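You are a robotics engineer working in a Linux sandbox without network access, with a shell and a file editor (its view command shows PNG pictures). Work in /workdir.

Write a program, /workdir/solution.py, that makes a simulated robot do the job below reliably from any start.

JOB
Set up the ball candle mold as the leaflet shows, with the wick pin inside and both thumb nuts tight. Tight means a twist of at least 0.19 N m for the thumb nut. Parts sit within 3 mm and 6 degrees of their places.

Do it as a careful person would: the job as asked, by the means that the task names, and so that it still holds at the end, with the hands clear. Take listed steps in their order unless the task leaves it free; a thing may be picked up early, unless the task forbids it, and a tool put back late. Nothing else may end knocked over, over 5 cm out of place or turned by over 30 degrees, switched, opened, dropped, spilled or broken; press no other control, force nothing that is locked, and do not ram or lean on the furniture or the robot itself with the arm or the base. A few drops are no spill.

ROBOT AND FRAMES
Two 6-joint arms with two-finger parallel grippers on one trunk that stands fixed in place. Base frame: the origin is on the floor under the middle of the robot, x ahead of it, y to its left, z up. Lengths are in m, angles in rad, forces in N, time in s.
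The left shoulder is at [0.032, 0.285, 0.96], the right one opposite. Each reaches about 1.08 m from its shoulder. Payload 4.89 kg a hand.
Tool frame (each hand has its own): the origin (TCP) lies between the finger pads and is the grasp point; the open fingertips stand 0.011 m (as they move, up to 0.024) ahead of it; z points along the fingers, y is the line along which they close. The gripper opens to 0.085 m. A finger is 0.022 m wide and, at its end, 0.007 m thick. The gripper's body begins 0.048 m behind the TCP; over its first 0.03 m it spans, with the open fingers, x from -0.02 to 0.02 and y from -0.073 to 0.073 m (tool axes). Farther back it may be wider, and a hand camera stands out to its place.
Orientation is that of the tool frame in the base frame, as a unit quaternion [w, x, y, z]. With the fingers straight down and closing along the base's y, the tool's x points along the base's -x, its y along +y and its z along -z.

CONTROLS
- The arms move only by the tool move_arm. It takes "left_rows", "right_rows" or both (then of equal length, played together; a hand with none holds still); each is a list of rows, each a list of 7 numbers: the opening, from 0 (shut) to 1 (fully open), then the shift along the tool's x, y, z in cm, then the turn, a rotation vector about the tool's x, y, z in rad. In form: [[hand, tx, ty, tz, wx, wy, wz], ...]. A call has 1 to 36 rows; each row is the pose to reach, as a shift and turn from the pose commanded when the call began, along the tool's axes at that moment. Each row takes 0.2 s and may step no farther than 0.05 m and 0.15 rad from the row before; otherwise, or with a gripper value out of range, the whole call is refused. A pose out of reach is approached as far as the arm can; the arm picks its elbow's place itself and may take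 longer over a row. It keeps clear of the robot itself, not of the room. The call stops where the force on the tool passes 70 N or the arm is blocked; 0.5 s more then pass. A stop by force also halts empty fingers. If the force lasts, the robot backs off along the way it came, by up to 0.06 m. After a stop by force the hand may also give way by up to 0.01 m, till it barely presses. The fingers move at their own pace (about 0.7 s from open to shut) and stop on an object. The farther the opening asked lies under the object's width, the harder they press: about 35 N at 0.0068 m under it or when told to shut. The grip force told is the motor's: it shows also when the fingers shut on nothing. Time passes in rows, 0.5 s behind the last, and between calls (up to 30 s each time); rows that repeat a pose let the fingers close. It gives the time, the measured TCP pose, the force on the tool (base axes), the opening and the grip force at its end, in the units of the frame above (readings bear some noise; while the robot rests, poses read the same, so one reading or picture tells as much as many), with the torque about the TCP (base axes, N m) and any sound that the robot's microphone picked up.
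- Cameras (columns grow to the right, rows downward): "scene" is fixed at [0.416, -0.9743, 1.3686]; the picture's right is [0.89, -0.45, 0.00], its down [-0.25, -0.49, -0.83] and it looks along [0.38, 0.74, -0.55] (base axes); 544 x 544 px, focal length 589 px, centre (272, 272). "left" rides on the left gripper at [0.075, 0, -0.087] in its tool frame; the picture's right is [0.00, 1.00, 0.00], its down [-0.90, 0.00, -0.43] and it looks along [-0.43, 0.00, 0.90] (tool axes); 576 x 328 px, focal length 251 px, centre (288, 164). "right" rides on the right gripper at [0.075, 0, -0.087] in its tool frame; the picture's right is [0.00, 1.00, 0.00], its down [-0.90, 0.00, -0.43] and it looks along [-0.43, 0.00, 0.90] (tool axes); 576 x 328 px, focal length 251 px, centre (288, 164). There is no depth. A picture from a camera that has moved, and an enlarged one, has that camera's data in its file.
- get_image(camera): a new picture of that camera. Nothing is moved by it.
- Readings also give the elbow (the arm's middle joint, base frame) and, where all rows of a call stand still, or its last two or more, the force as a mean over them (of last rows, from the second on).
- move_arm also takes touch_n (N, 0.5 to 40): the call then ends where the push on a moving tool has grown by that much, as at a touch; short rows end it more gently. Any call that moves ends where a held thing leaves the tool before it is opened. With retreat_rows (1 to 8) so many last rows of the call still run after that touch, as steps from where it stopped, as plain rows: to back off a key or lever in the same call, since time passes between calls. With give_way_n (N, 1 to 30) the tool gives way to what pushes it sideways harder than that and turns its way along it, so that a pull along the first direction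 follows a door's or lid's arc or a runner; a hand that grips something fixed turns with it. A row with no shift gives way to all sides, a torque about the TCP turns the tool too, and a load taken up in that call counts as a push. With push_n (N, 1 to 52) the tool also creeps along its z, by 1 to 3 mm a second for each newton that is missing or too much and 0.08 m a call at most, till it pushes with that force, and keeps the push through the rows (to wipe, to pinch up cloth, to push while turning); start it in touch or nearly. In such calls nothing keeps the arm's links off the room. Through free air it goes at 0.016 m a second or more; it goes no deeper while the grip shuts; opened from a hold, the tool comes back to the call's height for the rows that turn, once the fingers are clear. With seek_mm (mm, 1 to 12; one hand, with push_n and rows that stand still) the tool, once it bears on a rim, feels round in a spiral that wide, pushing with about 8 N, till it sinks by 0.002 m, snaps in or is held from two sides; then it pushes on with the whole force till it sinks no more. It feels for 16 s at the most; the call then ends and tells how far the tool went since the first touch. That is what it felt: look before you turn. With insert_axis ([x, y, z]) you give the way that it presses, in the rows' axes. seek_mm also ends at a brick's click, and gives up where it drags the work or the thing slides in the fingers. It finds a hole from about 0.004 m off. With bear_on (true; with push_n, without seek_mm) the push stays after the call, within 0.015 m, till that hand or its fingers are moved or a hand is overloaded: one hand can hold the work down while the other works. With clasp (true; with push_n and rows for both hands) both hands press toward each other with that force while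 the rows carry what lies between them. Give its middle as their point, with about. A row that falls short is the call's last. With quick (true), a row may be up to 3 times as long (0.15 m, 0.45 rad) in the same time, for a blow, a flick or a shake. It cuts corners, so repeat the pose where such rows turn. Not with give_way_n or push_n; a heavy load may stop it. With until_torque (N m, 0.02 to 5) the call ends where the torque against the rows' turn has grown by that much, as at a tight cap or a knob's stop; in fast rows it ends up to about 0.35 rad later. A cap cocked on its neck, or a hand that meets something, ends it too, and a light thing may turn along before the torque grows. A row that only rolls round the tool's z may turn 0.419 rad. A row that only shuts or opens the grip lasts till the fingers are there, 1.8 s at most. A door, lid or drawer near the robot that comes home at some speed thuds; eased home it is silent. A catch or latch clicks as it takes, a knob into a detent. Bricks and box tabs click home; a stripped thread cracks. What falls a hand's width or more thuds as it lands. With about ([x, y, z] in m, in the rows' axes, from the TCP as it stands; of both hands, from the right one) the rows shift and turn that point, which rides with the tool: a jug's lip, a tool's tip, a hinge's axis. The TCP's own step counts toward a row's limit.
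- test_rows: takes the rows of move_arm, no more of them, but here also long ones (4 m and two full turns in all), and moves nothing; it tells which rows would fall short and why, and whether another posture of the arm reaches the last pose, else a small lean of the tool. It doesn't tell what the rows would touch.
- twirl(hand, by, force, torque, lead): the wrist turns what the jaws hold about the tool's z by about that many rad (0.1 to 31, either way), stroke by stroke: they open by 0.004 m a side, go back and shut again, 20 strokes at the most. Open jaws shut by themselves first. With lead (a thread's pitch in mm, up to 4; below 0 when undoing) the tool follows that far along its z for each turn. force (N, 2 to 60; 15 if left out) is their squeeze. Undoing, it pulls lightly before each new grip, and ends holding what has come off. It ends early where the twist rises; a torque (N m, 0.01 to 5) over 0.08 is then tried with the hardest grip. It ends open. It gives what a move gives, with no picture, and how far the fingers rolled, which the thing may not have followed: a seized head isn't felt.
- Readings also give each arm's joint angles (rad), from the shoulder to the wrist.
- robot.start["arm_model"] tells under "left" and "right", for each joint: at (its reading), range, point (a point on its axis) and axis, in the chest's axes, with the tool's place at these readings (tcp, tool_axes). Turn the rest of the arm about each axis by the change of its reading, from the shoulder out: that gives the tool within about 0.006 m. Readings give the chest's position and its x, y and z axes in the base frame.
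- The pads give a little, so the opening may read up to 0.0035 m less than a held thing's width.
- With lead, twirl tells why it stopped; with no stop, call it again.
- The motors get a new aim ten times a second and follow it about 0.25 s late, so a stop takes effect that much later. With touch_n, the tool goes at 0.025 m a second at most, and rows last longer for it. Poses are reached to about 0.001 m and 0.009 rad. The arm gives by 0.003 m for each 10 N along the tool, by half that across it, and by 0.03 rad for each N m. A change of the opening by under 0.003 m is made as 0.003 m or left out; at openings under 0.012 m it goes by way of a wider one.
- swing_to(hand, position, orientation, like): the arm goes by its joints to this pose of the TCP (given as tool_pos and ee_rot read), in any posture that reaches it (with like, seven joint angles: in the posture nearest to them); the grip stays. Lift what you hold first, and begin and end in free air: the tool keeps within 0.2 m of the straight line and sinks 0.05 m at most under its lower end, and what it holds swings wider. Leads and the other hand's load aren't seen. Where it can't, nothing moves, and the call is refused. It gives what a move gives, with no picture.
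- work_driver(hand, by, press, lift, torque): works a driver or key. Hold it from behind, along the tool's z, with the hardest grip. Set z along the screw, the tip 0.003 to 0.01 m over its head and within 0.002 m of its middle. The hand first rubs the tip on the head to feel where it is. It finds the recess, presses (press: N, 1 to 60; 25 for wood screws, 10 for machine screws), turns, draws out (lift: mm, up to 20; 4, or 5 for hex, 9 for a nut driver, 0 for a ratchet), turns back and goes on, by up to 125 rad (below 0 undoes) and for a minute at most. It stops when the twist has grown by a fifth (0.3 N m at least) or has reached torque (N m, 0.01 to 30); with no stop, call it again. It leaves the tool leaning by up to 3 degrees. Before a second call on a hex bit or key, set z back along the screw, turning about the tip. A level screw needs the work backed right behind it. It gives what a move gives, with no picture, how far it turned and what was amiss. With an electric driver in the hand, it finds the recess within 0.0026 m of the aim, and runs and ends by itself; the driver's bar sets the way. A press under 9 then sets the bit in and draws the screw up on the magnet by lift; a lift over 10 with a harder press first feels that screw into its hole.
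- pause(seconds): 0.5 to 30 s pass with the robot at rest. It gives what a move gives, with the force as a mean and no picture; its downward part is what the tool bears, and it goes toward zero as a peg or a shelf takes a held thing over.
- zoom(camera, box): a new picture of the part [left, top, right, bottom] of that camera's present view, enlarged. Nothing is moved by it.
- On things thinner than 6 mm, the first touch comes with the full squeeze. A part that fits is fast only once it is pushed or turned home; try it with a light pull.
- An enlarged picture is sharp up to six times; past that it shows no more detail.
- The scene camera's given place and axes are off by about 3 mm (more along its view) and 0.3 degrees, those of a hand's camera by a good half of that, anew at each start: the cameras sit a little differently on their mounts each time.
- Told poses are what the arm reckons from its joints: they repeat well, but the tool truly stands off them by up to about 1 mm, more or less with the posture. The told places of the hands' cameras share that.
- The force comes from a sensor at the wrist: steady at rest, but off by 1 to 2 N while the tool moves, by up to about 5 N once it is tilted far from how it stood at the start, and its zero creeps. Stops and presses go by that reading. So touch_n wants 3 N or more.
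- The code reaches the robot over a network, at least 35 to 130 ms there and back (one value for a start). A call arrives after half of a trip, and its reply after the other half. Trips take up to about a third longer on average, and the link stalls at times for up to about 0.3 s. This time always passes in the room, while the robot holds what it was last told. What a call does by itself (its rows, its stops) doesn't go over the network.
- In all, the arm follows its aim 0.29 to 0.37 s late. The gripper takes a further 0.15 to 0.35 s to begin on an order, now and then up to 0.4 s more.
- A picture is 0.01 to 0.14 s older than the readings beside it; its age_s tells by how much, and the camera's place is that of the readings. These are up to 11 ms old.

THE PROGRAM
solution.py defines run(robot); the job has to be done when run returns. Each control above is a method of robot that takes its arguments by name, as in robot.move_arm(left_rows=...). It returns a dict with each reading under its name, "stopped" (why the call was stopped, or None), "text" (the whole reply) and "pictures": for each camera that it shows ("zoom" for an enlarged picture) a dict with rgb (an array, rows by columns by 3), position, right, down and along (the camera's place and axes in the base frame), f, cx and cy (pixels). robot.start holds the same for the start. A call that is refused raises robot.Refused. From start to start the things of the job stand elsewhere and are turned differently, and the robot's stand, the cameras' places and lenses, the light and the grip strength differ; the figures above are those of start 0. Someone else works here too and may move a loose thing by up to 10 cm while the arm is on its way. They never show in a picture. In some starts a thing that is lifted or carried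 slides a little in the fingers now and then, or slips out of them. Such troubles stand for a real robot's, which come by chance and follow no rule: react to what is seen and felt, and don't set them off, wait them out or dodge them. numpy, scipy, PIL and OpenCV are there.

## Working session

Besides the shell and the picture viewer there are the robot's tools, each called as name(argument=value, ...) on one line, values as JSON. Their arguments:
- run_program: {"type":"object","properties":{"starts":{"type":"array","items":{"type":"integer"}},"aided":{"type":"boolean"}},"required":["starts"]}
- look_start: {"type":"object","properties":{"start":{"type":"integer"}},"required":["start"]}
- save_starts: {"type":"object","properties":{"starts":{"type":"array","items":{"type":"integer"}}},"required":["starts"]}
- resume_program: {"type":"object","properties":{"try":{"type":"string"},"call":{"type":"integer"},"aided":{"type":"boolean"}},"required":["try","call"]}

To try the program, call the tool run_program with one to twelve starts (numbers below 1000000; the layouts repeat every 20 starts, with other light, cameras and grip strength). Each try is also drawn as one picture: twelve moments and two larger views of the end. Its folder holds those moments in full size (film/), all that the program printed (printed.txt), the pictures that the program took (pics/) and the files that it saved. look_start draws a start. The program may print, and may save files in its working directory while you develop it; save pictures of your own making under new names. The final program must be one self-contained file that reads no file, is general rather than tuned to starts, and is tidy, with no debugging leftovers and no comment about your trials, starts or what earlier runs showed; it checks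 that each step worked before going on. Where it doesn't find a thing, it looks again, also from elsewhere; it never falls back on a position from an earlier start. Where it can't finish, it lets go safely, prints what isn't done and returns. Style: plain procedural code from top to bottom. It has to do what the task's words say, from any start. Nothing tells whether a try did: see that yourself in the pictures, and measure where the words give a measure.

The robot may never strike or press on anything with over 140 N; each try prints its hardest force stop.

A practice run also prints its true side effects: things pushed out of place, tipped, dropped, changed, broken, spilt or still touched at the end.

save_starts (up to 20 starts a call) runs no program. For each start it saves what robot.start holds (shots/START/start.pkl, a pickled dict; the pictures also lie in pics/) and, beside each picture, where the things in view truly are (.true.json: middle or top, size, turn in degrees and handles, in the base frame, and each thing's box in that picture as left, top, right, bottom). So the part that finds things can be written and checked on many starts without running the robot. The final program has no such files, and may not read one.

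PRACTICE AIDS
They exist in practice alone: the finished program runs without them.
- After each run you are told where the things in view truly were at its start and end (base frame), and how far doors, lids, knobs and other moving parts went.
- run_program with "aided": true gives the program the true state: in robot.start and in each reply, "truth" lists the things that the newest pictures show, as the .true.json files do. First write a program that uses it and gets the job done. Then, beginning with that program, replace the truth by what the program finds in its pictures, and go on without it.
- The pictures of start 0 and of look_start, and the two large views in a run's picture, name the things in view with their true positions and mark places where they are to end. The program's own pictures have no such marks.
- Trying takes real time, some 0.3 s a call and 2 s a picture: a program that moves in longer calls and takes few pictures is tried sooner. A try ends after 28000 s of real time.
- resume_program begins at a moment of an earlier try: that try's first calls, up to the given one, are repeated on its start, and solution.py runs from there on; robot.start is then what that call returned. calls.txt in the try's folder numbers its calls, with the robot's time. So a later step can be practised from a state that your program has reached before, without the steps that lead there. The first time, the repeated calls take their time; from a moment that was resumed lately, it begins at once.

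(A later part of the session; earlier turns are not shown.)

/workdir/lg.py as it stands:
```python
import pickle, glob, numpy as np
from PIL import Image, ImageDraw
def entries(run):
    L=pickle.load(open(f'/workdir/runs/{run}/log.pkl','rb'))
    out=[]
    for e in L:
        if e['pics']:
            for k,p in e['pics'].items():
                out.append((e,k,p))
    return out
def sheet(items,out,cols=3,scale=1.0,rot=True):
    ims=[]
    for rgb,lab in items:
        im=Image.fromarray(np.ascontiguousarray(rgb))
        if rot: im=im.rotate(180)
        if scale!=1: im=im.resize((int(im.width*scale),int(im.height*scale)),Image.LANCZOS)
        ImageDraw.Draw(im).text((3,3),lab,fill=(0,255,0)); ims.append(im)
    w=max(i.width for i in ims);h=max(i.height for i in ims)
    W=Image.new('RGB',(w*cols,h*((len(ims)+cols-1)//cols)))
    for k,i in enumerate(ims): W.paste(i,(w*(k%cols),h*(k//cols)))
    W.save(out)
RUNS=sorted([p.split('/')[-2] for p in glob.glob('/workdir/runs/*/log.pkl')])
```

```bash
cd /workdir && cat src/e_sight.py src/f_plan.py
```

```text
# ---------------------------------------------------------------- keeping track of the things

def camera_of(picture):
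    return np.vstack([np.column_stack([picture[key] for key in ("right", "down", "along", "position")]), [0, 0, 0, 1]])


def look(robot, hand, points):
    """An enlarged view of the points and a little round them from that hand's camera."""
    arm = ARMS[hand]
    lens = SimpleNamespace(camera=arm.tool @ arm.lens, f=arm.f, centre=arm.frame / 2)
    pixels = project(lens, points[:, None] + 0.012 * np.vstack([np.eye(3), -np.eye(3)])).reshape(-1, 2)
    low, high = np.clip([pixels.min(0), pixels.max(0)], 0, arm.frame)
    box = arm.frame * max(((high - low) / arm.frame).max(), 1 / 6)
    corner = np.clip((low + high - box) / 2, 0, arm.frame - box)
    picture = robot.zoom(camera=hand, box=np.append(corner, corner + box).round(1).tolist())["pictures"]["zoom"]
    camera = moved(camera_of(picture) @ arm.mount, arm.offset + arm.home_offset * at_home(hand))
    return make_view(picture, camera, [(other.tool, other.width) for other in ARMS.values()])


def look_at(robot, names):
    """Views of those things from both hands."""
    points = skins([name for name in THINGS if name not in names])[1::10]
    return [look(robot, hand, points) for hand in ARMS]


def region_corners(region):
    return np.array([(x, y, BENCH + 0.02) for x in (BENCH_FRONT, WALL - 0.01) for y in region])


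def others_than(name):
    return [(SHAPES[other], place) for other, place in THINGS.items() if other != name]


def refine(views, name, guess, slack=0.003):
    """The score and the pose of a thing that lies about as guessed. One that may as well stand upright does."""
    model, others, results = SHAPES[name], others_than(name), []
    on_bench, swing = name in ("stand", "board"), min(1.3 * slack / model.size, 0.15)
    if tilt_of(guess) < 0.2:
        upright = pose(guess[:3, 3]) @ spin(np.arctan2(guess[1, 0], guess[0, 0]))
        upright[2, 3] = BENCH if on_bench else upright[2, 3]
        place, score = fit(views, model, upright, [slack, slack, 1e-5 if on_bench else slack, 1e-4, 1e-4, swing], others)
        results.append((score, place))
    if not on_bench:
        place, score = fit(views, model, guess, [slack] * 3 + [swing] * 3, others)
        results.append((score * (0.92 if tilt_of(place) < 0.2 else 1), place))
    return max([(score * plausibility(views, model, place, others), place) for score, place in results] or [(0, guess)],
               key=lambda result: result[0])


def seek(views, name, best):
    """Searches the views, by region, for a thing: upright, at rest on its side, then tilted anyhow. Keeps
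    the best find if it will do."""
    model = SHAPES[name]
    anyhow = np.arange(0.3, np.pi, 0.3) if model.is_round else np.arange(0.2, 0.9, 0.2)
    for tilts in [[0]] + [model.rests, anyhow] * (name in PARTS):
        if best[0] < SURE and len(tilts):
            found = [find for region in views for find in search(views[region], model, region, tilts, others_than(name))]
            found = sorted(found, key=lambda find: -find[0])[:3]
            best = max([best] + [refine(sum(views.values(), []), name, place, 0.0015) for _, place in found],
                       key=lambda find: find[0])
    if best[0] > FAIR:
        THINGS[name] = best[1]


def update(views, names):
    """Finds those things again, where they were or else anywhere; one that isn't found is forgotten."""
    tracked = {name: refine(sum(views.values(), []), name, THINGS[name]) for name in names if name in THINGS}
    for name, (score, place) in tracked.items():
        THINGS[name] = place
        if score < SURE:
            del THINGS[name]
    for name in names:
        if name not in THINGS:
            seek(views, name, tracked.get(name, (0, None)))


def look_elsewhere(robot, name):
    """Seeks a thing from close above each half of the bench in turn."""
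    for hand, region in zip(ARMS, REGIONS):
        if name not in THINGS:
            views = []
            for x, heading in ((0.78, -0.7), (0.86, 0), (0.78, 0.7)):
                travel(robot, hand, pointing((x, np.mean(region), 0.98), heading, 0.1), OPEN)
                views.append(look(robot, hand, region_corners(region)))
            seek({region: views}, name, (0, None))
            go_home(robot, hand)
    if name not in THINGS:
        raise Setback(f"the {name} is nowhere to be seen")


def seat(name):
    """Where a part belongs on the stand as it now stands."""
    along_stand, height, _, base = SEATS[name]
    return pose(np.append(THINGS[base][:2, 3], BENCH + height)) @ pose(turn=turn_between(np.eye(4), THINGS["stand"])) \
        @ pose((along_stand, 0, 0))


def nearest_alike(name, place, goal):
    """Of the poses that look the same as the goal, the one nearest to the part's."""
    local = goal[:3, :3].T @ place[:3, :3]
    angle = np.arctan2(local[1, 0] - local[0, 1], local[0, 0] + local[1, 1])
    return goal @ spin(angle if SHAPES[name].is_round else np.pi * np.round(angle / np.pi))


def is_seated(name, place, above=0.003):
    """Whether a part at that pose sits in its seat, or at most so far above it."""
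    goal = nearest_alike(name, place, seat(name))
    x, y, z = to_frame(goal, place[:3, 3])
    return np.hypot(x, y) < 0.003 and -0.003 - 0.006 * (name in NUTS) < z < above and apart(goal, place)[1] < 0.1


def survey(robot, seated):
    """Looks over the bench from home. Takes the parts that were last seen seated, and gives those that are."""
    views = {region: [look(robot, hand, region_corners(region)) for hand in ARMS] for region in REGIONS}
    before = THINGS["stand"]
    update(views, ["stand"])
    try:
        look_elsewhere(robot, "stand")
    finally:
        THINGS["stand"] = nearest_alike("stand", before, THINGS.get("stand", before))
    for name in seated:
        THINGS[name] = THINGS["stand"] @ np.linalg.inv(before) @ THINGS[name]
    covered = [name for name in seated[:-1] if name != "wick pin" or NUTS[0] in seated]
    update(views, ["board"] + [name for name in PARTS if name not in covered])
    seated = []
    for name in PARTS:
        if name not in covered and not (name in THINGS and is_seated(name, THINGS[name])):
            break
        seated.append(name)
    return seated


def calibrate(robot):
    """Finds the stand, and from views all round it how each camera sits and how the hands' frames differ."""
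    update({region: [look(robot, hand, region_corners(region)) for hand in ARMS] for region in REGIONS}, ["stand"])
    look_elsewhere(robot, "stand")
    places, mounts = {}, {}
    for hand in ARMS:
        views = []
        for heading in (-0.9, 0, 0.9):
            travel(robot, hand, pointing((0.8, -0.03, 0.93), heading * SIDES[hand], 0), OPEN)
            views.append(look(robot, hand, skins()[1::10]))
        go_home(robot, hand)
        mounts[hand], places[hand], score = fit_mount(views, SHAPES["stand"], THINGS["stand"])
        if score < SURE:
            raise Setback("the views of the stand do not agree")
    stand = moved(places["right"], (places["left"] - places["right"])[:3, 3] / 2)
    for hand, arm in ARMS.items():
        arm.mount, arm.offset = mounts[hand], (stand - places[hand])[:3, 3]
        arm.tool = moved(arm.tool, arm.offset)
    for arm, view in zip(ARMS.values(), look_at(robot, ["stand"])):
        arm.home_offset = (stand - refine([view], "stand", stand)[1])[:3, 3]
    THINGS["stand"] = stand @ spin(np.pi * (stand[1, 0] < 0))


# ---------------------------------------------------------------- choosing how to hold a part and where to take it

def grips(name):
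    """Where a part can be pinched: that point of it, the headings of the hand, the width there, the opening to
    come with, how far past the point the fingertips go, and how much less good than the best this is."""
    all_round, across = np.arange(24) * np.pi / 12, np.array([0, np.pi])
    flange = np.add.outer(across, np.radians([-50, -35, -18, 0, 18, 35, 50])).ravel()
    walls = [((0.0335 * np.sin(a), 0.0335 * np.cos(a), 0.0015), across - a, 0.011, 0.025, 0.004, 1.5) for a in flange]
    table = {"lower half": [((0, 0, 0.032), flange, 0.078, OPEN, 0.009, 0)],
             "wick pin": [((0, 0, z), all_round, 0.003, 0.025, 0.01, extra) for z, extra in ((0.065, 0), (0.04, 0.5))],
             "gasket": [((x, 0, 0.0015), across, 0.02, 0.034, 0.004, 0) for x in (-0.054, 0.054)] + walls[::2],
             "dome": [((0, 0, 0.038), all_round, 0.024, 0.04, 0.006, 0), ((0, 0, 0.002), flange, 0.078, OPEN, 0.004, 2)],
             "cup": [((0, 0, 0.03), all_round, 0.048, 0.062, 0.009, 0)]}
    return [SimpleNamespace(point=np.array(point), headings=headings, width=width, opening=opening, depth=depth, extra=extra)
            for point, headings, width, opening, depth, extra
            in table.get(name, [((0, 0, 0.021), all_round, 0.025, 0.04, 0.0055, 0)])]


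def grasps(grip, place):
    """Tool poses for that grip on a part at that place, some raised to keep off what lies below, and their costs."""
    leans = np.array([0, 0.13, 0.26, 0.42, 0.6, 0.78, 0.95])
    heading, lean, rise = (values.ravel() for values in np.meshgrid(
        grip.headings, np.append(leans, -leans[1:]), np.array([0, 1.5, 3, 4.5, 6.5, 8.5, 10.5, 12.5]) * MM))
    tools = place @ pointing(grip.point, heading, lean) @ pose(UP * (grip.depth - fingertip(grip.width)))
    shift = rise[:, None] * tools[:, 2, :3] * [1, 0, 1]
    good = (tools[:, 2, 2] < -0.55) & (np.abs(shift[:, 0]) < 0.0095) & (grip.depth + shift[:, 2] > -0.6 * MM)
    cost = grip.extra + 2 * lean ** 2 + 200 * rise + RNG.uniform(0, 0.1, len(lean))
    return (tools @ pose(shift))[good], cost[good]


def hand_fits(tool, grip, part, around):
    """Whether the hand can come down over the part, and shut on it, without touching anything else."""
    return not (collides(moved(tool, UP * 1.5 * MM), grip.width, around, 1.5 * MM)
                or any(collides(moved(tool, UP * rise), grip.opening, points, 1.5 * MM)
                       for rise in (0.0015, 0.012, 0.024, 0.04, 0.06) for points in (part, around)))


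def plan(name, goals, goal_costs, height, along=(), to_turn=False):
    """The easiest way to take a part to one of the goals, coming from that height over it, or None. The
    things named as along move with it; a part that is to be turned there is held along its axis."""
    place, skin, options = THINGS[name], SHAPES[name].skin, []
    hover = UP * (max(to_base(place, skin)[:, 2]) + 0.02)
    for hand in ARMS:
        for grip in grips(name):
            tools, costs = grasps(grip, place)
            lift = UP * np.maximum(hover[2] + fingertip(grip.width) - tools[:, 2:3, 3], 0.03)
            costs = costs + strain(hand, tools, grip.opening) + strain(hand, moved(tools, lift), grip.opening, 0.815)
            for k in np.flatnonzero(np.isfinite(costs)):
                options.append((costs[k], hand, grip, tools[k], lift[k]))
    best, around, staying = None, skins([name]), skins([name, *along])
    for cost, hand, grip, tool, lift in sorted(options, key=lambda option: option[0]):
        if best and cost + goal_costs.min() > best.cost:
            break
        ends = goals @ np.linalg.inv(place) @ tool
        if ends[:, 2, 2].min() > (-0.9995 if to_turn else -0.55) or not hand_fits(tool, grip, to_base(place, skin), around):
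            continue
        totals = cost + goal_costs + strain(hand, ends, grip.opening) + strain(hand, moved(ends, UP * height), grip.width, 0.813)
        totals[(ends[:, 2, 2] > -0.55) | to_turn & (np.abs(posture(hand, ends)[1] + 0.6) > 1.2)] = np.inf
        for k in np.argsort(totals)[:12]:
            if totals[k] < (best.cost if best else np.inf) and hand_fits(ends[k], grip, to_base(goals[k], skin), staying):
                best = SimpleNamespace(cost=totals[k], hand=hand, grip=grip, held=np.linalg.inv(tool) @ place,
                                       lift=lift, goal=goals[k])
    return best


def free_room(points, without):
    """How far, seen from above, points are from the bench's borders and from the known things."""
    free = np.pad(np.ones((146, 270), bool), 1)

    def cells(spots):
        index = np.int32((spots[..., :2] - [BENCH_FRONT, -0.3]) / 0.002).clip(0, np.array(free.shape) - 1)
        return index[..., 0], index[..., 1]

    free[cells(skins(without))] = False
    return 0.002 * ndimage.distance_transform_edt(free)[cells(points)]


def free_spots(name, turns):
    """Poses on the free bench for a part turned in each of those ways, and what speaks against each."""
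    model = SHAPES[name]
    grid = np.mgrid[BENCH_FRONT + 0.05:WALL - 0.06:0.015, -0.26:0.22:0.015].reshape(2, -1).T
    awkward = 3 * np.linalg.norm(grid - [0.78, -0.03], axis=1) \
        + 30 * np.maximum(posture("right", pointing(np.insert(grid, 2, 0.8, 1), 0, 0))[0] - 0.78, 0)
    goals, costs = [], []
    for turn in turns:
        points = to_base(turn, model.skin - model.middle)
        room = free_room(grid[:, None] + points[:150, :2], [name]).min(1)
        cost = np.where(room > 0.008, awkward + 0.03 / (room + MM) + RNG.uniform(0, 0.3, len(grid)), np.inf)
        for k in np.argsort(cost)[:5]:
            goals.append(pose([*grid[k], BENCH - points[:, 2].min()]) @ turn @ pose(-model.middle))
            costs.append(cost[k])
    return np.array(goals), np.array(costs)


def plan_on_bench(name):
    """A way to stand a part upright on the free bench, or else to lay it with its top toward the robot."""
    place, spins = THINGS[name], spin(np.arange(24) * np.pi / 12)
    lying = [pose(turn=tilt * np.array([np.sin(heading), -np.cos(heading), 0])) @ turn
             for tilt in SHAPES[name].rests[:1] for heading in (-0.4, 0, 0.4) for turn in spins]
    for turns in (spins, lying * (tilt_of(place) > 0.5)):
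        if len(turns):
            goals, costs = free_spots(name, turns)
            way = plan(name, moved(goals, UP * release_gap(name)), costs, 0.03)
            if way:
                return way
    raise Setback(f"there is no way to take the {name}")


def release_gap(name):
    """The thin gasket is let go from a little above its place, since the fingertips reach below it."""
    return 0.005 * (name == "gasket")


def coming_height(name):
    """From how high over its seat a part is lowered."""
    _, height, entry, _ = SEATS[name]
    return (PIN_TIP - height if name in ("gasket", "dome", "cup") else entry) + 0.01


def plan_to_seat(name):
    turns = spin(np.arange(24) * np.pi / 12 if SHAPES[name].is_round else np.array([0, np.pi]))
    return plan(name, moved(seat(name), UP * release_gap(name)) @ turns, np.zeros(len(turns)), coming_height(name),
                to_turn=name in NUTS)


def stud_excess(stands):
    """By how much the studs lie too far off for the right hand to work on them upright, or too near the wall."""
    studs = (stands[..., None, :, :] @ pose([(STUD, 0, 0.105), (-STUD, 0, 0.105)]))[..., :3, 3]
    return np.maximum(posture("right", pointing(studs, 0, 0))[0] - 0.806, studs[..., 0] - WALL + 0.104).max(-1)


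def plan_stand_move(riders):
    """The least slide of the stand, by its lower half, that brings both studs within reach."""
    stand = THINGS["stand"]
    x, y, angle = np.mgrid[-0.14:0.001:0.004, -0.08:0.081:0.004, -0.9:0.91:0.05].reshape(3, -1)
    stands = moved(stand, np.column_stack([x, y, 0 * x]), np.outer(angle, UP))
    border = along(level(oblong(-75, 75, -45, 45), 0), 10)[0] * MM
    room = free_room(border @ np.swapaxes(stands[:, :3, :3], 1, 2) + stands[:, None, :3, 3], ["stand", *riders]).min(1)
    cost = (np.hypot(x, y) / 0.045) ** 4 + (angle / 0.45) ** 4 + 0.002 / (room + MM)
    cost[(room < 0.006) | (stud_excess(stands) > -0.003)] = np.inf
    best = np.argsort(cost)[:5]
    way = plan("lower half", stands[best] @ np.linalg.inv(stand) @ THINGS["lower half"], cost[best], 0.03, ["stand", *riders])
    if not way:
        raise Setback("there is no way to bring the stand within reach")
    return way
```

```bash
cd /workdir && cat src/g_job.py; cat devtail.py; cat v.sh; cat rp.py; cat build.py
```

```text
# ---------------------------------------------------------------- handling the parts

def reach_for(robot, name, way):
    """Puts the open fingers round a part, looking at it from just above and again before they shut."""
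    hand, arm, grip = way.hand, ARMS[way.hand], way.grip
    arm.grip, arm.held = grip, way.held
    travel(robot, hand, moved(THINGS[name] @ np.linalg.inv(way.held), way.lift), grip.opening)
    before = THINGS[name]
    score, THINGS[name] = refine(look_at(robot, [name]), name, before)
    tool = THINGS[name] @ np.linalg.inv(way.held)
    if score < FAIR or apart(before, THINGS[name])[0] > 0.006 or apart(before, THINGS[name])[1] > 0.25:
        raise Setback(f"the {name} is not where it was")
    settle(robot, hand, moved(tool, UP * 0.025))
    if collides(moved(tool, -UP * MM), grip.width, skins([name]), MM) or hand_balls(hand, tool, grip.width)[0][:4, 2].min() < BENCH + 0.004:
        tool = moved(tool, -UP * 0.003)
    touched = follow(robot, hand, [moved(tool, UP * 0.008)], 0.004, touch_n=5) or follow(robot, hand, [tool], 0.0015, touch_n=4)
    if touched and arm.tool[2, 3] > tool[2, 3] + 0.0055:
        raise Setback(f"the fingers have met something on the way to the {name}")
    before = THINGS[name]
    score, THINGS[name] = refine(look_at(robot, [name]), name, before, 0.0015)
    if score < FAIR or apart(before, THINGS[name])[0] > 0.004:
        raise Setback(f"the {name} has moved")


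def take(robot, name, way):
    """Grips a part and checks that the fingers hold it."""
    arm = ARMS[way.hand]
    reach_for(robot, name, way)
    set_fingers(robot, way.hand, 0)
    if abs(arm.width - way.grip.width) > min(0.004, 0.6 * way.grip.width):
        raise Setback(f"the fingers have not got hold of the {name}")
    arm.load, arm.held = name, np.linalg.inv(arm.tool) @ THINGS[name]
    arm.held[1, 3] -= to_base(arm.held, way.grip.point)[1]


def release(robot, hand):
    arm = ARMS[hand]
    THINGS[arm.load], arm.load = arm.tool @ arm.held, None
    set_fingers(robot, hand, arm.grip.opening)


def measure_load(robot, hand, bases):
    """Sees how the part now lies in the hand, and where the things are that it is to sit on."""
    arm, name = ARMS[hand], ARMS[hand].load
    guess = THINGS[name] = arm.tool @ arm.held
    views = look_at(robot, [name, *bases])
    for base in bases:
        score, place = refine(views, base, THINGS[base], 0.0015)
        if score > FAIR:
            THINGS[base] = place
        elif base == "stand":
            raise Setback("the stand is not where it was")
    best, pinch = 0, pose(to_base(guess, arm.grip.point), turn_between(np.eye(4), arm.tool))
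    for scale, tries in ((1, 60), (3, 300), (5, 300)):
        if best < SURE:
            slack = scale * np.array([0.002, 0.0005, 0.002, 0.02, 0.06, 0.04])
            place, score = fit(views, SHAPES[name], guess, slack, others_than(name), pinch, tries)
            if score > 1.1 * best:
                best, THINGS[name] = score, place
    if best < FAIR:
        raise Setback(f"the {name} cannot be made out in the hand")
    arm.held = np.linalg.inv(arm.tool) @ THINGS[name]


def line_up(robot, hand, goal, height, bases):
    """Brings the held part, by sight, to that height straight over a goal given in the stand's frame, or
    over its seat. Gives the tool's pose with the part down there."""
    arm, name = ARMS[hand], ARMS[hand].load
    for _ in range(4):
        measure_load(robot, hand, bases)
        place = nearest_alike(name, THINGS[name], moved(seat(name), UP * release_gap(name)) if goal is None else goal)
        tool = place @ np.linalg.inv(arm.held)
        if not np.isfinite(strain(hand, np.array([tool, moved(tool, UP * height)]), arm.width, 0.816)).all() \
                or collides(moved(tool, UP * 0.003), arm.width, skins([name]), 0) or name in NUTS and bases and tool[2, 2] > -0.99:
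            raise Setback(f"the {name} lies badly in the hand")
        distance, angle = apart(THINGS[name], moved(place, UP * height))
        settle(robot, hand, moved(tool, UP * height))
        if distance < 0.004 and angle < 0.06:
            return tool
    raise Setback(f"the {name} keeps shifting in the hand")


def set_down(robot, hand, goal):
    """Sets the held part down on the bench."""
    arm = ARMS[hand]
    travel(robot, hand, moved(goal, UP * 0.02) @ np.linalg.inv(arm.held))
    tool = line_up(robot, hand, goal, 0.02, [])
    follow(robot, hand, [moved(tool, -UP * 0.004)], 0.0015, touch_n=4)
    release(robot, hand)


def start_thread(robot, hand):
    """Turns the held nut on the stud's tip under a light push. Tells whether it then withstands a light pull."""
    arm = ARMS[hand]
    start, axis = arm.tool, pose((arm.tool @ arm.held)[:3, 3])
    turning = axis @ spin(-np.arange(18) * 0.125) @ np.linalg.inv(axis) @ start
    follow(robot, hand, turning[1:], push_n=4)
    if follow(robot, hand, [moved(arm.tool, UP * 0.005)], 0.001, touch_n=6):
        return True
    follow(robot, hand, moved(turning[::-1], UP * 0.008))
    return False


def put_in_seat(robot, hand, goal):
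    """Lowers the held part into its seat by touch, and lets go once it is seen or felt to sit there."""
    arm, name = ARMS[hand], ARMS[hand].load
    bases, height, entry = list(dict.fromkeys(["stand", SEATS[name][3]])), coming_height(name), SEATS[name][2] + 0.006
    travel(robot, hand, moved(goal, UP * height) @ np.linalg.inv(arm.held))
    if height > entry + 0.01:
        settle(robot, hand, moved(line_up(robot, hand, None, height, bases), UP * entry))
        height = entry
    for attempt in range(5):
        tool = line_up(robot, hand, None, height, bases)
        if attempt:
            tool = moved(tool, 0.8 * MM * spin(2.4 * attempt)[:3, 0])
            settle(robot, hand, moved(tool, UP * height))
        follow(robot, hand, [moved(tool, -UP * (0.001 if release_gap(name) else 0.004))], 0.0015, touch_n=4)
        if name in NUTS:
            sits = start_thread(robot, hand)
        else:
            measure_load(robot, hand, bases)
            sits = is_seated(name, THINGS[name], 0.002 + release_gap(name))
        if sits:
            return release(robot, hand)
        follow(robot, hand, [moved(arm.tool, UP * (tool[2, 3] + height - arm.tool[2, 3]))], 0.005)
    raise Setback(f"the {name} will not go into its seat")


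def let_go(robot, hand):
    """After a setback: puts down what the hand still holds, on the free bench if it can, and goes home."""
    arm = ARMS[hand]
    try:
        if arm.load:
            name, place = arm.load, arm.tool @ arm.held
            turn = pose(turn=turn_between(np.eye(4), nearest_alike(name, place, np.eye(4)) if tilt_of(place) < 0.6 else place))
            goals, costs = free_spots(name, spin(np.array([-1, -0.5, 0, 0.5, 1])) @ turn)
            tools = moved(goals, UP * release_gap(name)) @ np.linalg.inv(arm.held)
            costs = costs + strain(hand, moved(tools, UP * 0.02), arm.grip.opening)
            for k in np.argsort(costs):
                if arm.load and np.isfinite(costs[k]) and not collides(moved(tools[k], UP * 0.01), arm.grip.opening, skins([name]), 0.003):
                    travel(robot, hand, moved(tools[k], UP * 0.02))
                    break
            follow(robot, hand, [moved(arm.tool, UP * (BENCH - 0.003 - arm.tool[2, 3]))], 0.002, touch_n=4)
    except Setback as why:
        print(why)
    if arm.load:
        release(robot, hand)
    elif arm.opening == 0:
        set_fingers(robot, hand, arm.grip.opening)
    try:
        go_home(robot, hand)
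    except Setback:
        follow(robot, hand, [moved(arm.tool, [-0.03, 0, 0.1]), *glide(hand, moved(arm.tool, [-0.03, 0, 0.1]), home(hand), 0)], touch_n=15)
        set_fingers(robot, hand, OPEN)


# ---------------------------------------------------------------- the job

def lies_over(name, points):
    """Whether a part lies over any of the points, or close beside them."""
    if name not in THINGS:
        return False
    skin = to_base(THINGS[name], SHAPES[name].skin)
    distance, nearest = cKDTree(points[:, :2]).query(skin[:, :2])
    return ((distance < 0.004) & (skin[:, 2] > points[nearest, 2])).any()


def move_part(robot, name):
    """Takes a part to its seat, or, where that can't be done as it lies, to a better place on the bench. Later
    parts that lie in its way are set aside first."""
    look_elsewhere(robot, name)
    model = SHAPES[name]
    needed = np.vstack([to_base(place, model.skin) for place in (THINGS[name], seat(name))])
    in_way = [other for other in PARTS[PARTS.index(name) + 1:] if lies_over(other, needed)]
    way = None if in_way else plan_to_seat(name)
    if way:
        take(robot, name, way)
        put_in_seat(robot, way.hand, way.goal)
    else:
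        name = in_way[-1] if in_way else name
        way = plan_on_bench(name)
        take(robot, name, way)
        set_down(robot, way.hand, way.goal)
    go_home(robot, way.hand)


def slide_stand(robot, seated):
    """Slides the stand nearer, holding it by the lower half."""
    way = plan_stand_move(seated)
    arm = ARMS[way.hand]
    take(robot, "lower half", way)
    arm.load, start, end = None, arm.tool, way.goal @ np.linalg.inv(arm.held)
    follow(robot, way.hand, [moved(end, UP * (start - end)[2, 3])], 0.003, touch_n=25)
    set_fingers(robot, way.hand, way.grip.opening)
    for name in ["stand", *seated]:
        THINGS[name] = arm.tool @ np.linalg.inv(start) @ THINGS[name]
    go_home(robot, way.hand)


def tighten(robot, name):
    """Turns a nut till it takes the twist. Tells whether it did so at once, being tight already."""
    way = plan(name, THINGS[name][None], np.zeros(1), 0, to_turn=True)
    if not way:
        raise Setback(f"the {name} cannot be reached")
    reach_for(robot, name, way)
    rolled = 0
    for _ in range(4):
        reply = note(robot.twirl(hand=way.hand, by=18, lead=1.0, torque=TWIST))
        rolled += abs(reply["fingers rolled"])
        if reply["stopped"]:
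            break
    THINGS[name] = moved(THINGS[name], -UP * min(rolled / (2 * np.pi) * MM, THINGS[name][2, 3] - BENCH - 0.055))
    go_home(robot, way.hand)
    return "torque asked for" in (reply["stopped"] or "") and rolled < 2 and THINGS[name][2, 3] < BENCH + 0.0575


def run(robot):
    THINGS.clear()
    SHAPES.update(make_shapes())
    for hand in SIDES:
        ARMS[hand] = SimpleNamespace(offset=np.zeros(3), home_offset=np.zeros(3), mount=np.eye(4), opening=OPEN, load=None)
    note(robot.start)
    for hand, arm in ARMS.items():
        picture = robot.start["pictures"][hand]
        arm.lens, arm.f = np.linalg.inv(arm.tool) @ camera_of(picture), picture["f"]
        arm.frame = np.array(picture["rgb"].shape[1::-1], float)
    calibrated, seated, loose, setbacks = False, [], list(NUTS), []
    for _ in range(60):
        try:
            for hand in ARMS:
                go_home(robot, hand)
            if not calibrated:
                calibrate(robot)
                calibrated = True
            seated = survey(robot, seated)
            if NUTS[1] not in seated:
                loose = list(NUTS)
            if seated and loose and stud_excess(THINGS["stand"]) > 0.002:
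                slide_stand(robot, seated)
            elif NUTS[1] in seated and loose:
                loose = loose[1:] + ([] if tighten(robot, loose[0]) else loose[:1])
            elif len(seated) < len(PARTS):
                move_part(robot, PARTS[len(seated)])
            else:
                print("The mold is set up.")
                return
        except (Setback, robot.Refused) as why:
            print(f"Setback: {why}")
            setbacks.append(str(why))
            for hand in ARMS:
                let_go(robot, hand)
            if setbacks.count(str(why)) > 5:
                break
    print("Not done:", ", ".join([f"placing the {name}" for name in PARTS if name not in seated]
                                 + [f"tightening the {name}" for name in loose]))


# ======== development logging (not part of the final program)
import pickle as _pk, time as _tm, traceback as _tb
_f = open("out.txt", "w"); _T = {"t": 0, "n": 0, "truth": [], "t0": _tm.time()}; _LOG = []; _VIEWS = []
np.set_printoptions(precision=1, suppress=True, linewidth=200)
_N = {'stand': 'mold stand', 'lower half': 'lower mold half', 'wick pin': 'wick pin', 'gasket': 'red gasket', 'dome': 'domed mold half', 'first nut': 'thumb nut', 'second nut': 'thumb nut', 'cup': 'yellow pouring cup', 'board': 'parts board'}
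def _p(*a): _f.write("[%d %.0f] " % (_T["n"], _T["t"]) + " ".join(str(x) for x in a) + "\n"); _f.flush()
_print = print
def print(*a): _p("PRINT", *a); _print(_T["n"], *a)
def _ps(P): return "(%.1f %.1f %.1f y%.0f t%.1f)" % (*(P[:3, 3] * 1e3), np.degrees(np.arctan2(P[1, 0], P[0, 0])), np.degrees(tilt_of(P)))
def _err(name, P):
    L = [t for t in _T["truth"] if t["name"] == _N[name]]
    if not L: return ""
    sk = to_base(P, SHAPES[name].skin); H = {"stand": 62, "lower half": 34, "wick pin": 108, "gasket": 3, "dome": 42, "cup": 35, "board": 15}.get(name, 26) * MM
    c = to_base(P, UP * H / 2); t = min(L, key=lambda t: np.linalg.norm(c - t["centre"]))
    per = 180 if not SHAPES[name].is_round else 1e-9
    return "err %s y%.0f T%d" % ((c - t["centre"]) * 1e3, (np.degrees(np.arctan2(P[1, 0], P[0, 0])) - t["yaw"] + per / 2) % per - per / 2, t["tilt"])
class _Spy:
    def __init__(s, robot): s.r = robot; s.start = robot.start; s.Refused = robot.Refused
    def __getattr__(s, name):
        def f(**kw):
            kw = _fault(s, name, kw)
            r = getattr(s.r, name)(**kw); _T["n"] += 1; _T["t"] = r.get("t", _T["t"])
            if r.get("truth"): _T["truth"] = r["truth"] + ([t for t in _T["truth"] if t["name"] not in [u["name"] for u in r["truth"]]])
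            h = kw.get("hand") or ("left" if "left_rows" in kw else "right")
            if name != "zoom":
                _LOG.append(("call", _T["n"], name, kw, {k: v for k, v in r.items() if k not in ("pictures", "truth")}))
                if r["stopped"] or name == "twirl" or "sound" in r["text"] or "push_n" in kw:
                    _p("   ", name, h, "F", r.get(h + "_contact_force"), "M", r.get(h + "_moment"), "w", r.get(h + "_opening"), r.get("fingers rolled", ""), (r["stopped"] or "")[:75], r.get("sound", ""))
            else: _T["pic"] = r["pictures"]["zoom"]
            return r
        return f
def _fault(s, name, kw):
    return kw
def _wrap(fn, after):
    g = globals()[fn]
    def w(*a, **k):
        t0 = _tm.process_time(); r = g(*a, **k); after(r, _tm.process_time() - t0, *a, **k); return r
    globals()[fn] = w
def _ids(views): return [v.n for v in views]
def _look(v, dt, robot, hand, pts):
    v.n = _T["n"]; _LOG.append(("view", v.n, hand, {k: x for k, x in _T["pic"].items() if k != "rgb"}, v.camera.copy(), v.hands, dict(THINGS), list(_T["truth"])))
_wrap("look", _look)
def _refine(r, dt, views, name, guess, slack=0.003):
    _LOG.append(("refine", _T["n"], _ids(views), name, guess, slack, r, dict(THINGS))); _p("  refine", name, "%.2f" % r[0], _ps(r[1]), _err(name, r[1]))
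_wrap("refine", _refine)
_wrap("search", lambda r, dt, views, model, region, tilts, others: _p("  search", region, np.round(tilts[:2], 1), ["%.2f" % s for s in sorted([s for s, _ in r])[::-1][:3]], "%.0fs" % dt))
_wrap("fit_mount", lambda r, dt, *a: _p("mount", r[0][:3, 3] * 1e3, turn_between(np.eye(4), r[0]) * 1e3, _ps(r[1]), "%.2f" % r[2]))
_wrap("calibrate", lambda r, dt, *a: _p("offsets", [(a.offset * 1e3, a.home_offset * 1e3) for a in ARMS.values()]))
_wrap("survey", lambda r, dt, *a: (_p("SURVEY", len(r), "%.0fs cpu, %.0fs real" % (dt, _tm.time() - _T["t0"])), _LOG.append(("survey", _T["n"], r, dict(THINGS)))))
def _plan(r, dt, name, *a, **k):
    if r:
        tool = THINGS[name] @ np.linalg.inv(r.held); end = r.goal @ np.linalg.inv(r.held)
        _p("PLAN", name, r.hand, "cost %.2f" % r.cost, "pt", r.grip.point * 1e3, "tool", _ps(tool), "end", _ps(end), "goal", _ps(r.goal), "%.0fs" % dt)
    else: _p("PLAN", name, None, "%.0fs" % dt)
_wrap("plan", _plan)
_fit0 = fit
def fit(views, model, guess, slack, others=(), frame=None, tries=60):
    r = _fit0(views, model, guess, slack, others, frame, tries)
    if frame is not None:
        name = [a.load for a in ARMS.values() if a.load][0]
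        _LOG.append(("held", _T["n"], _ids(views), name, guess, slack, frame, r, dict(THINGS)))
        _p("  held", name, "%.2f" % r[1], _ps(r[0]), "moved", (r[0] - guess)[:3, 3] * 1e3, "%.1f deg" % np.degrees(apart(guess, r[0])[1]), _err(name, r[0]))
    return r
_wrap("take", lambda r, dt, robot, name, way: _p("TOOK", name, ARMS[way.hand].width))
_wrap("release", lambda r, dt, robot, hand: _p("RELEASED"))
_run0 = run
def run(robot):
    try: _run0(_Spy(robot))
    except Exception: _p(_tb.format_exc()); _print(_tb.format_exc()[-600:])
    finally: _pk.dump(_LOG, open("log2.pkl", "wb")); _print("real %.0fs" % (_tm.time() - _T["t0"]))
#!/bin/bash
# condensed log: v.sh run [from] [to]
awk -v a=${2:-0} -v b=${3:-99999} '{n=substr($1,2)+0; if(n>=a&&n<=b) print}' runs/$1/out.txt | grep -v -E "refine (stand|board)|  search" | sed -e 's/  */ /g' -e 's/stopped in row \([0-9]*\) ([a-z]* hand): the force on the tool.*/touch \1/' | cut -c1-170
import glob,pickle,time,json,sys
from PIL import Image
from lg import sheet
for f in sorted(glob.glob('/workdir/src/*.py')): exec(open(f).read())
np.set_printoptions(precision=1,suppress=True,linewidth=170)
SHAPES.update(make_shapes())
for h in SIDES: ARMS[h]=SimpleNamespace(offset=np.zeros(3),tool=home(h),load=None,width=OPEN,opening=OPEN)
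def ps(P): return "(%.1f %.1f %.1f y%.0f t%.1f)" % (*(P[:3, 3] * 1e3), np.degrees(np.arctan2(P[1, 0], P[0, 0])), np.degrees(tilt_of(P)))
class Run:
    def __init__(s,run):
        s.run=run; s.L=pickle.load(open(f'/workdir/runs/{run}/log2.pkl','rb')); s.V={e[1]:e for e in s.L if e[0]=='view'}
        s.F=dict(zip(s.V,sorted(glob.glob(f'/workdir/runs/{run}/pics/*_zoom.png'),key=lambda f:int(f.split('/')[-1][:-9]))[-len(s.V):]))
    def view(s,n):
        _,_,hand,pic,cam,hands,things,truth=s.V[n]
        v=make_view(dict(pic,rgb=np.array(Image.open(s.F[n]).convert('RGB'))),cam,hands)
        v.hand,v.things,v.truth,v.n=hand,things,truth,n; return v
    def at(s,kind,n=None,name=None): return [e for e in s.L if e[0]==kind and (n is None or e[1]==n) and (name is None or e[3]==name)]
def draw(v,things,k=1,names=None):
    im=cv2.resize(np.uint8(v.rgb),None,fx=k,fy=k,interpolation=cv2.INTER_CUBIC); items=[(SHAPES[n],P) for n,P in things.items()]
    for n,P in things.items():
        if names is not None and n not in names: continue
        pts,_=outline(SHAPES[n],P,v.camera[:3,3]); s=visible(v,pts,items)
        for u in project(v,pts[s]):
            x,y=(u+0.5)*k-0.5; cv2.circle(im,(int(x*16),int(y*16)),10,(0,255,0),-1,cv2.LINE_AA,4)
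    return im
def crop(v,im,p,k,r):
    u=((project(v,p)+0.5)*k).astype(int); im=np.pad(im,((r,r),(r,r),(0,0))); u=np.clip(u,0,np.array(im.shape[1::-1])-2*r); return im[u[1]:u[1]+2*r,u[0]:u[0]+2*r]
if __name__=='__main__':
    R=Run(sys.argv[1]); ims=[]
    for a in sys.argv[2:]:
        v=R.view(int(a.rstrip('o'))); later=[e for e in R.L if e[0] in('view',) and e[1]>v.n+3]
        ims.append((draw(v,later[0][6] if a.endswith('oo') and later else v.things) if a.endswith('o') else np.uint8(v.rgb),a+v.hand))
    sheet(ims,'/workdir/pics/a.png',2)
import sys,glob
s=''.join(open(f).read() for f in sorted(glob.glob('/workdir/src/*.py')))
if 'final' not in sys.argv:
    s+=open('/workdir/devtail.py').read()
    for a in sys.argv[1:]: s+=open(a).read()
open('/workdir/solution.py','w').write(s); compile(s,'solution.py','exec'); print(len(s.split('\n')),'lines')
```

```bash
cd /workdir && ls runs | tail -5; ls runs/013_start2 | head -20; ./v.sh 013_start2 0 150 | head -120
```

```text
011_start18
011_start19
011_start20
012_start0
013_start2
calls.txt
film
film.png
log2.pkl
out.txt
pics
printed.txt
solution.py
[21 32] mount [-0.8 1.5 -1.8] [-3.8 -1.6 -0.6] (853.3 -15.2 740.0 y84 t0.0) 0.73
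[32 52] mount [-1.2 0.1 -1. ] [-1.6 1. 0.7] (851.0 -14.1 740.0 y83 t0.0) 0.72
[34 52] offsets [(array([-1.1, 0.5, 0. ]), array([ 0.2, 0.2, -0. ])), (array([ 1.1, -0.5, -0. ]), array([-0.1, 1.4, -0. ]))]
[38 52] refine lower half 0.55 (783.5 158.1 740.1 y-87 t0.0) err [-0.5 1.1 0.1] y-1 T0
[38 52] refine lower half 0.55 (783.5 158.1 740.1 y-87 t0.0) err [-0.5 1.1 0.1] y-1 T0
[38 52] refine lower half 0.55 (783.5 158.1 740.1 y-87 t0.0) err [-0.5 1.1 0.1] y-1 T0
[38 52] refine wick pin 0.65 (884.6 -155.9 746.7 y-0 t0.0) err [-0.4 1.1 1.7] y0 T0
[38 52] refine wick pin 0.13 (836.1 55.9 781.8 y0 t0.0) err [-48.9 212.9 36.8] y-0 T0
[38 52] refine wick pin 0.08 (833.5 49.7 758.1 y-0 t2.7) err [-50.9 209.2 13. ] y0 T0
[38 52] refine gasket 0.67 (876.2 -234.1 754.8 y-0 t0.0) err [-0.8 0.9 1.3] y-0 T0
[38 52] refine gasket 0.67 (876.2 -234.1 754.8 y-0 t0.0) err [-0.8 0.9 1.3] y-0 T0
[38 52] refine gasket 0.67 (876.2 -234.1 754.8 y-0 t0.0) err [-0.8 0.9 1.3] y-0 T0
[38 52] refine dome 0.62 (911.0 159.6 739.7 y-100 t0.0) err [ 0. 0.6 -0.3] y0 T0
[38 52] refine dome 0.63 (911.0 159.6 739.7 y80 t0.0) err [ 0. 0.6 -0.3] y0 T0
[38 52] refine dome 0.63 (911.0 159.6 739.7 y80 t0.0) err [ 0. 0.6 -0.3] y0 T0
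[38 52] refine first nut 0.67 (801.6 -155.8 745.9 y-0 t0.0) err [-0.4 1.2 0.9] y-0 T0
[38 52] refine first nut 0.62 (843.7 -156.0 745.8 y-2 t0.0) err [-0.3 1. 0.8] y-0 T0
[38 52] refine second nut 0.62 (843.7 -156.0 745.8 y-2 t0.0) err [-0.3 1. 0.8] y-0 T0
[38 52] refine cup 0.67 (936.7 -156.4 745.3 y-0 t0.0) err [-0.3 0.6 0.8] y0 T0
[38 52] SURVEY 0 18s cpu, 58s real
[38 52] PLAN lower half left cost 0.16 pt [ 0. 0. 32.] tool (783.0 158.5 776.7 y143 t172.6) end (851.5 -13.9 790.6 y133 t172.6) goal (851.9 -14.4 754.0 y-97 t0.0) 0s
[43 78] refine lower half 0.54 (783.1 157.8 740.2 y-86 t1.1) err [-0.7 1. 0.2] y-0 T0
[48 83] refine lower half 0.60 (783.3 158.1 740.5 y-86 t0.0) err [-0.7 1.1 0.5] y-0 T0
[49 85] TOOK lower half 0.0776
[54 93] held lower half 0.65 (851.8 -13.7 782.4 y-97 t0.7) moved [0.6 0.6 0.1] 0.7 deg err [0. 1.3 1.4] y-0 T1
[56 99] move_arm left F [0.1, 0.1, 1.0] M [-0.06, 0.09, 0.0] w 0.0772 touch 20
[58 99] held lower half 0.66 (852.1 -14.7 755.1 y-97 t0.2) moved [-0.1 -0.2 -0.1] 0.2 deg err [-0. 1.3 0.1] y0 T0
[59 101] RELEASED
[67 110] refine lower half 0.52 (851.3 -14.8 755.0 y-97 t0.0) err [-0.7 1.2 1. ] y-0 T0
[67 110] refine wick pin 0.63 (884.0 -155.9 747.2 y-0 t0.0) err [-1. 1.1 2.2] y0 T0
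[67 110] refine gasket 0.67 (875.7 -234.0 754.9 y-0 t0.0) err [-1.3 1. 1.4] y-0 T0
[67 110] refine dome 0.60 (910.8 159.6 739.7 y80 t0.0) err [-0.2 0.6 -0.3] y0 T0
[67 110] refine first nut 0.64 (801.2 -155.8 746.1 y-1 t0.0) err [-0.8 1.2 1.1] y-0 T0
[67 110] refine second nut 0.58 (843.2 -155.9 746.0 y-2 t0.0) err [-0.8 1.1 1. ] y0 T0
[67 110] refine cup 0.65 (936.2 -156.3 745.5 y-1 t0.0) err [-0.8 0.7 1. ] y0 T0
[67 110] SURVEY 1 2s cpu, 106s real
[67 110] PLAN lower half right cost 0.13 pt [ 0. 0. 32.] tool (850.8 -15.1 791.6 y-147 t172.6) end (838.9 -23.2 791.6 y-141 t172.6) goal (839.4 -22.8 755.0 y-91 t0.0) 0s
[72 121] refine lower half 0.61 (851.4 -14.8 754.9 y-97 t0.0) err [-0.6 1.2 0.9] y0 T0
[77 126] refine lower half 0.66 (851.3 -15.0 754.8 y-97 t0.0) err [-0.7 1. 0.8] y0 T0
[78 128] TOOK lower half 0.0776
[88 141] refine lower half 0.54 (840.8 -19.1 755.2 y-92 t0.0) err [-1.2 0.9 1.2] y-0 T0
[88 141] refine wick pin 0.62 (883.8 -155.7 747.3 y-0 t0.0) err [-1.2 1.3 2.3] y-0 T0
[88 141] refine gasket 0.68 (875.4 -233.8 755.2 y-0 t0.0) err [-1.6 1.2 1.7] y-0 T0
[88 141] refine dome 0.61 (910.4 159.5 740.2 y80 t0.0) err [-0.6 0.5 0.2] y0 T0
[88 141] refine first nut 0.65 (800.9 -155.6 746.4 y-1 t0.0) err [-1.1 1.4 1.4] y-0 T0
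[88 141] refine second nut 0.59 (842.8 -155.8 746.3 y-3 t0.0) err [-1.2 1.2 1.3] y0 T0
[88 141] refine cup 0.65 (935.8 -156.1 745.8 y-1 t0.0) err [-1.2 0.9 1.3] y-0 T0
[88 141] SURVEY 1 2s cpu, 128s real
[88 141] PLAN lower half left cost 0.12 pt [ 0. 0. 32.] tool (840.4 -18.7 791.8 y138 t172.6) end (832.4 -14.8 791.8 y140 t172.6) goal (832.9 -15.1 755.2 y-90 t0.0) 0s
[93 152] refine lower half 0.67 (841.6 -18.8 755.0 y-92 t0.0) err [-0.4 1.2 1. ] y-0 T0
[98 157] refine lower half 0.67 (841.5 -18.8 754.9 y-92 t0.0) err [-0.5 1.2 0.9] y-0 T0
[99 160] TOOK lower half 0.0776
[109 172] refine lower half 0.55 (837.4 -17.0 754.9 y-93 t0.0) err [-0.6 1. 0.9] y-1 T0
[109 172] refine wick pin 0.61 (884.1 -155.6 747.0 y-0 t0.0) err [-0.9 1.4 2. ] y-0 T0
[109 172] refine gasket 0.67 (875.8 -233.8 754.9 y-0 t0.0) err [-1.2 1.2 1.4] y-0 T0
[109 172] refine dome 0.62 (910.8 159.7 740.0 y80 t0.0) err [-0.2 0.7 -0. ] y0 T0
[109 172] refine first nut 0.65 (801.3 -155.5 746.1 y-1 t0.0) err [-0.7 1.5 1.1] y-0 T0
[109 172] refine second nut 0.61 (843.2 -155.7 746.0 y-5 t0.0) err [-0.8 1.3 1. ] y0 T0
[109 172] refine cup 0.67 (936.3 -156.1 745.5 y-2 t0.0) err [-0.7 0.9 1. ] y-0 T0
[109 172] SURVEY 1 2s cpu, 150s real
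[109 172] PLAN wick pin right cost 0.04 pt [ 0. 0. 65.] tool (882.4 -156.0 826.0 y-165 t172.6) end (835.6 -17.4 836.0 y-167 t172.6) goal (837.4 -17.0 757.0 y-2 t0.0) 0s
[113 181] refine wick pin 0.66 (884.6 -156.2 747.0 y-0 t0.0) err [-0.4 0.8 2. ] y-0 T0
[119 188] refine wick pin 0.68 (884.5 -156.2 746.4 y-0 t0.0) err [-0.5 0.8 1.4] y0 T0
[120 190] TOOK wick pin 0.0032
[126 198] refine lower half 0.63 (837.6 -17.2 754.7 y-93 t0.0) err [-0.4 0.8 0.7] y-1 T0
[126 198] held wick pin 0.46 (837.1 -15.5 770.2 y-3 t0.8) moved [-0.4 1.3 -0.5] 0.9 deg err [-0.3 -0. 1.2] y-0 T0
[126 198] held wick pin 0.49 (837.3 -15.6 770.0 y-2 t0.1) moved [-0.3 1.2 -0.6] 0.2 deg err [-0.7 0.3 1. ] y-0 T0
[126 198] held wick pin 0.49 (837.3 -15.7 770.0 y-2 t0.1) moved [-0.2 1.1 -0.7] 0.3 deg err [-0.8 0.4 1. ] y-0 T0
[128 203] move_arm right F [0.3, 0.2, 0.2] M [-0.02, 0.01, 0.0] w 0.0032 touch 12
[130 203] refine lower half 0.63 (837.6 -17.2 754.7 y-93 t0.0) err [-0.4 0.8 0.7] y-1 T0
[130 203] held wick pin 0.53 (837.4 -16.7 760.2 y-3 t0.7) moved [-0.4 0.3 1.7] 0.6 deg err [-0.1 0.9 2.2] y0 T1
[133 205] refine lower half 0.61 (837.8 -17.3 754.5 y-93 t0.0) err [-0.2 0.7 0.5] y-1 T0
[133 205] held wick pin 0.52 (837.5 -17.1 771.6 y-2 t0.2) moved [ 0.5 -0.3 -1.5] 0.8 deg err [-0.5 1. 1.6] y0 T1
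[142 216] move_arm right F [-0.2, -0.2, 0.1] M [0.02, -0.01, 0.01] w 0.0032 touch 12
[144 216] refine lower half 0.64 (837.6 -17.1 754.7 y-93 t0.0) err [-0.4 0.9 0.7] y-1 T0
[144 216] held wick pin 0.50 (837.0 -16.5 759.0 y-2 t0.0) moved [-0.2 0.1 0.4] 0.2 deg err [-0.9 0.5 1. ] y0 T1
[144 216] held wick pin 0.54 (836.8 -16.4 760.9 y-3 t1.5) moved [-0.5 0.2 2.3] 1.6 deg err [-0.1 -0.2 2.9] y-0 T1
[144 216] held wick pin 0.54 (836.8 -16.4 760.9 y-3 t1.6) moved [-0.5 0.2 2.3] 1.8 deg err [-0. -0.3 2.9] y0 T1
[147 218] refine lower half 0.63 (837.6 -17.2 754.6 y-93 t0.0) err [-0.4 0.8 0.6] y-1 T0
[147 218] held wick pin 0.47 (837.3 -16.9 770.7 y-2 t0.3) moved [ 0.4 -0.3 -0.8] 0.4 deg err [0.2 0.3 0.7] y-0 T1
[147 218] held wick pin 0.47 (837.3 -16.9 770.7 y-3 t0.1) moved [ 0.4 -0.2 -0.8] 0.2 deg err [0.4 0.1 0.7] y0 T1
[147 218] held wick pin 0.47 (837.3 -17.0 770.6 y-2 t0.2) moved [ 0.5 -0.3 -0.9] 0.3 deg err [0.2 0.2 0.6] y-0 T1
```

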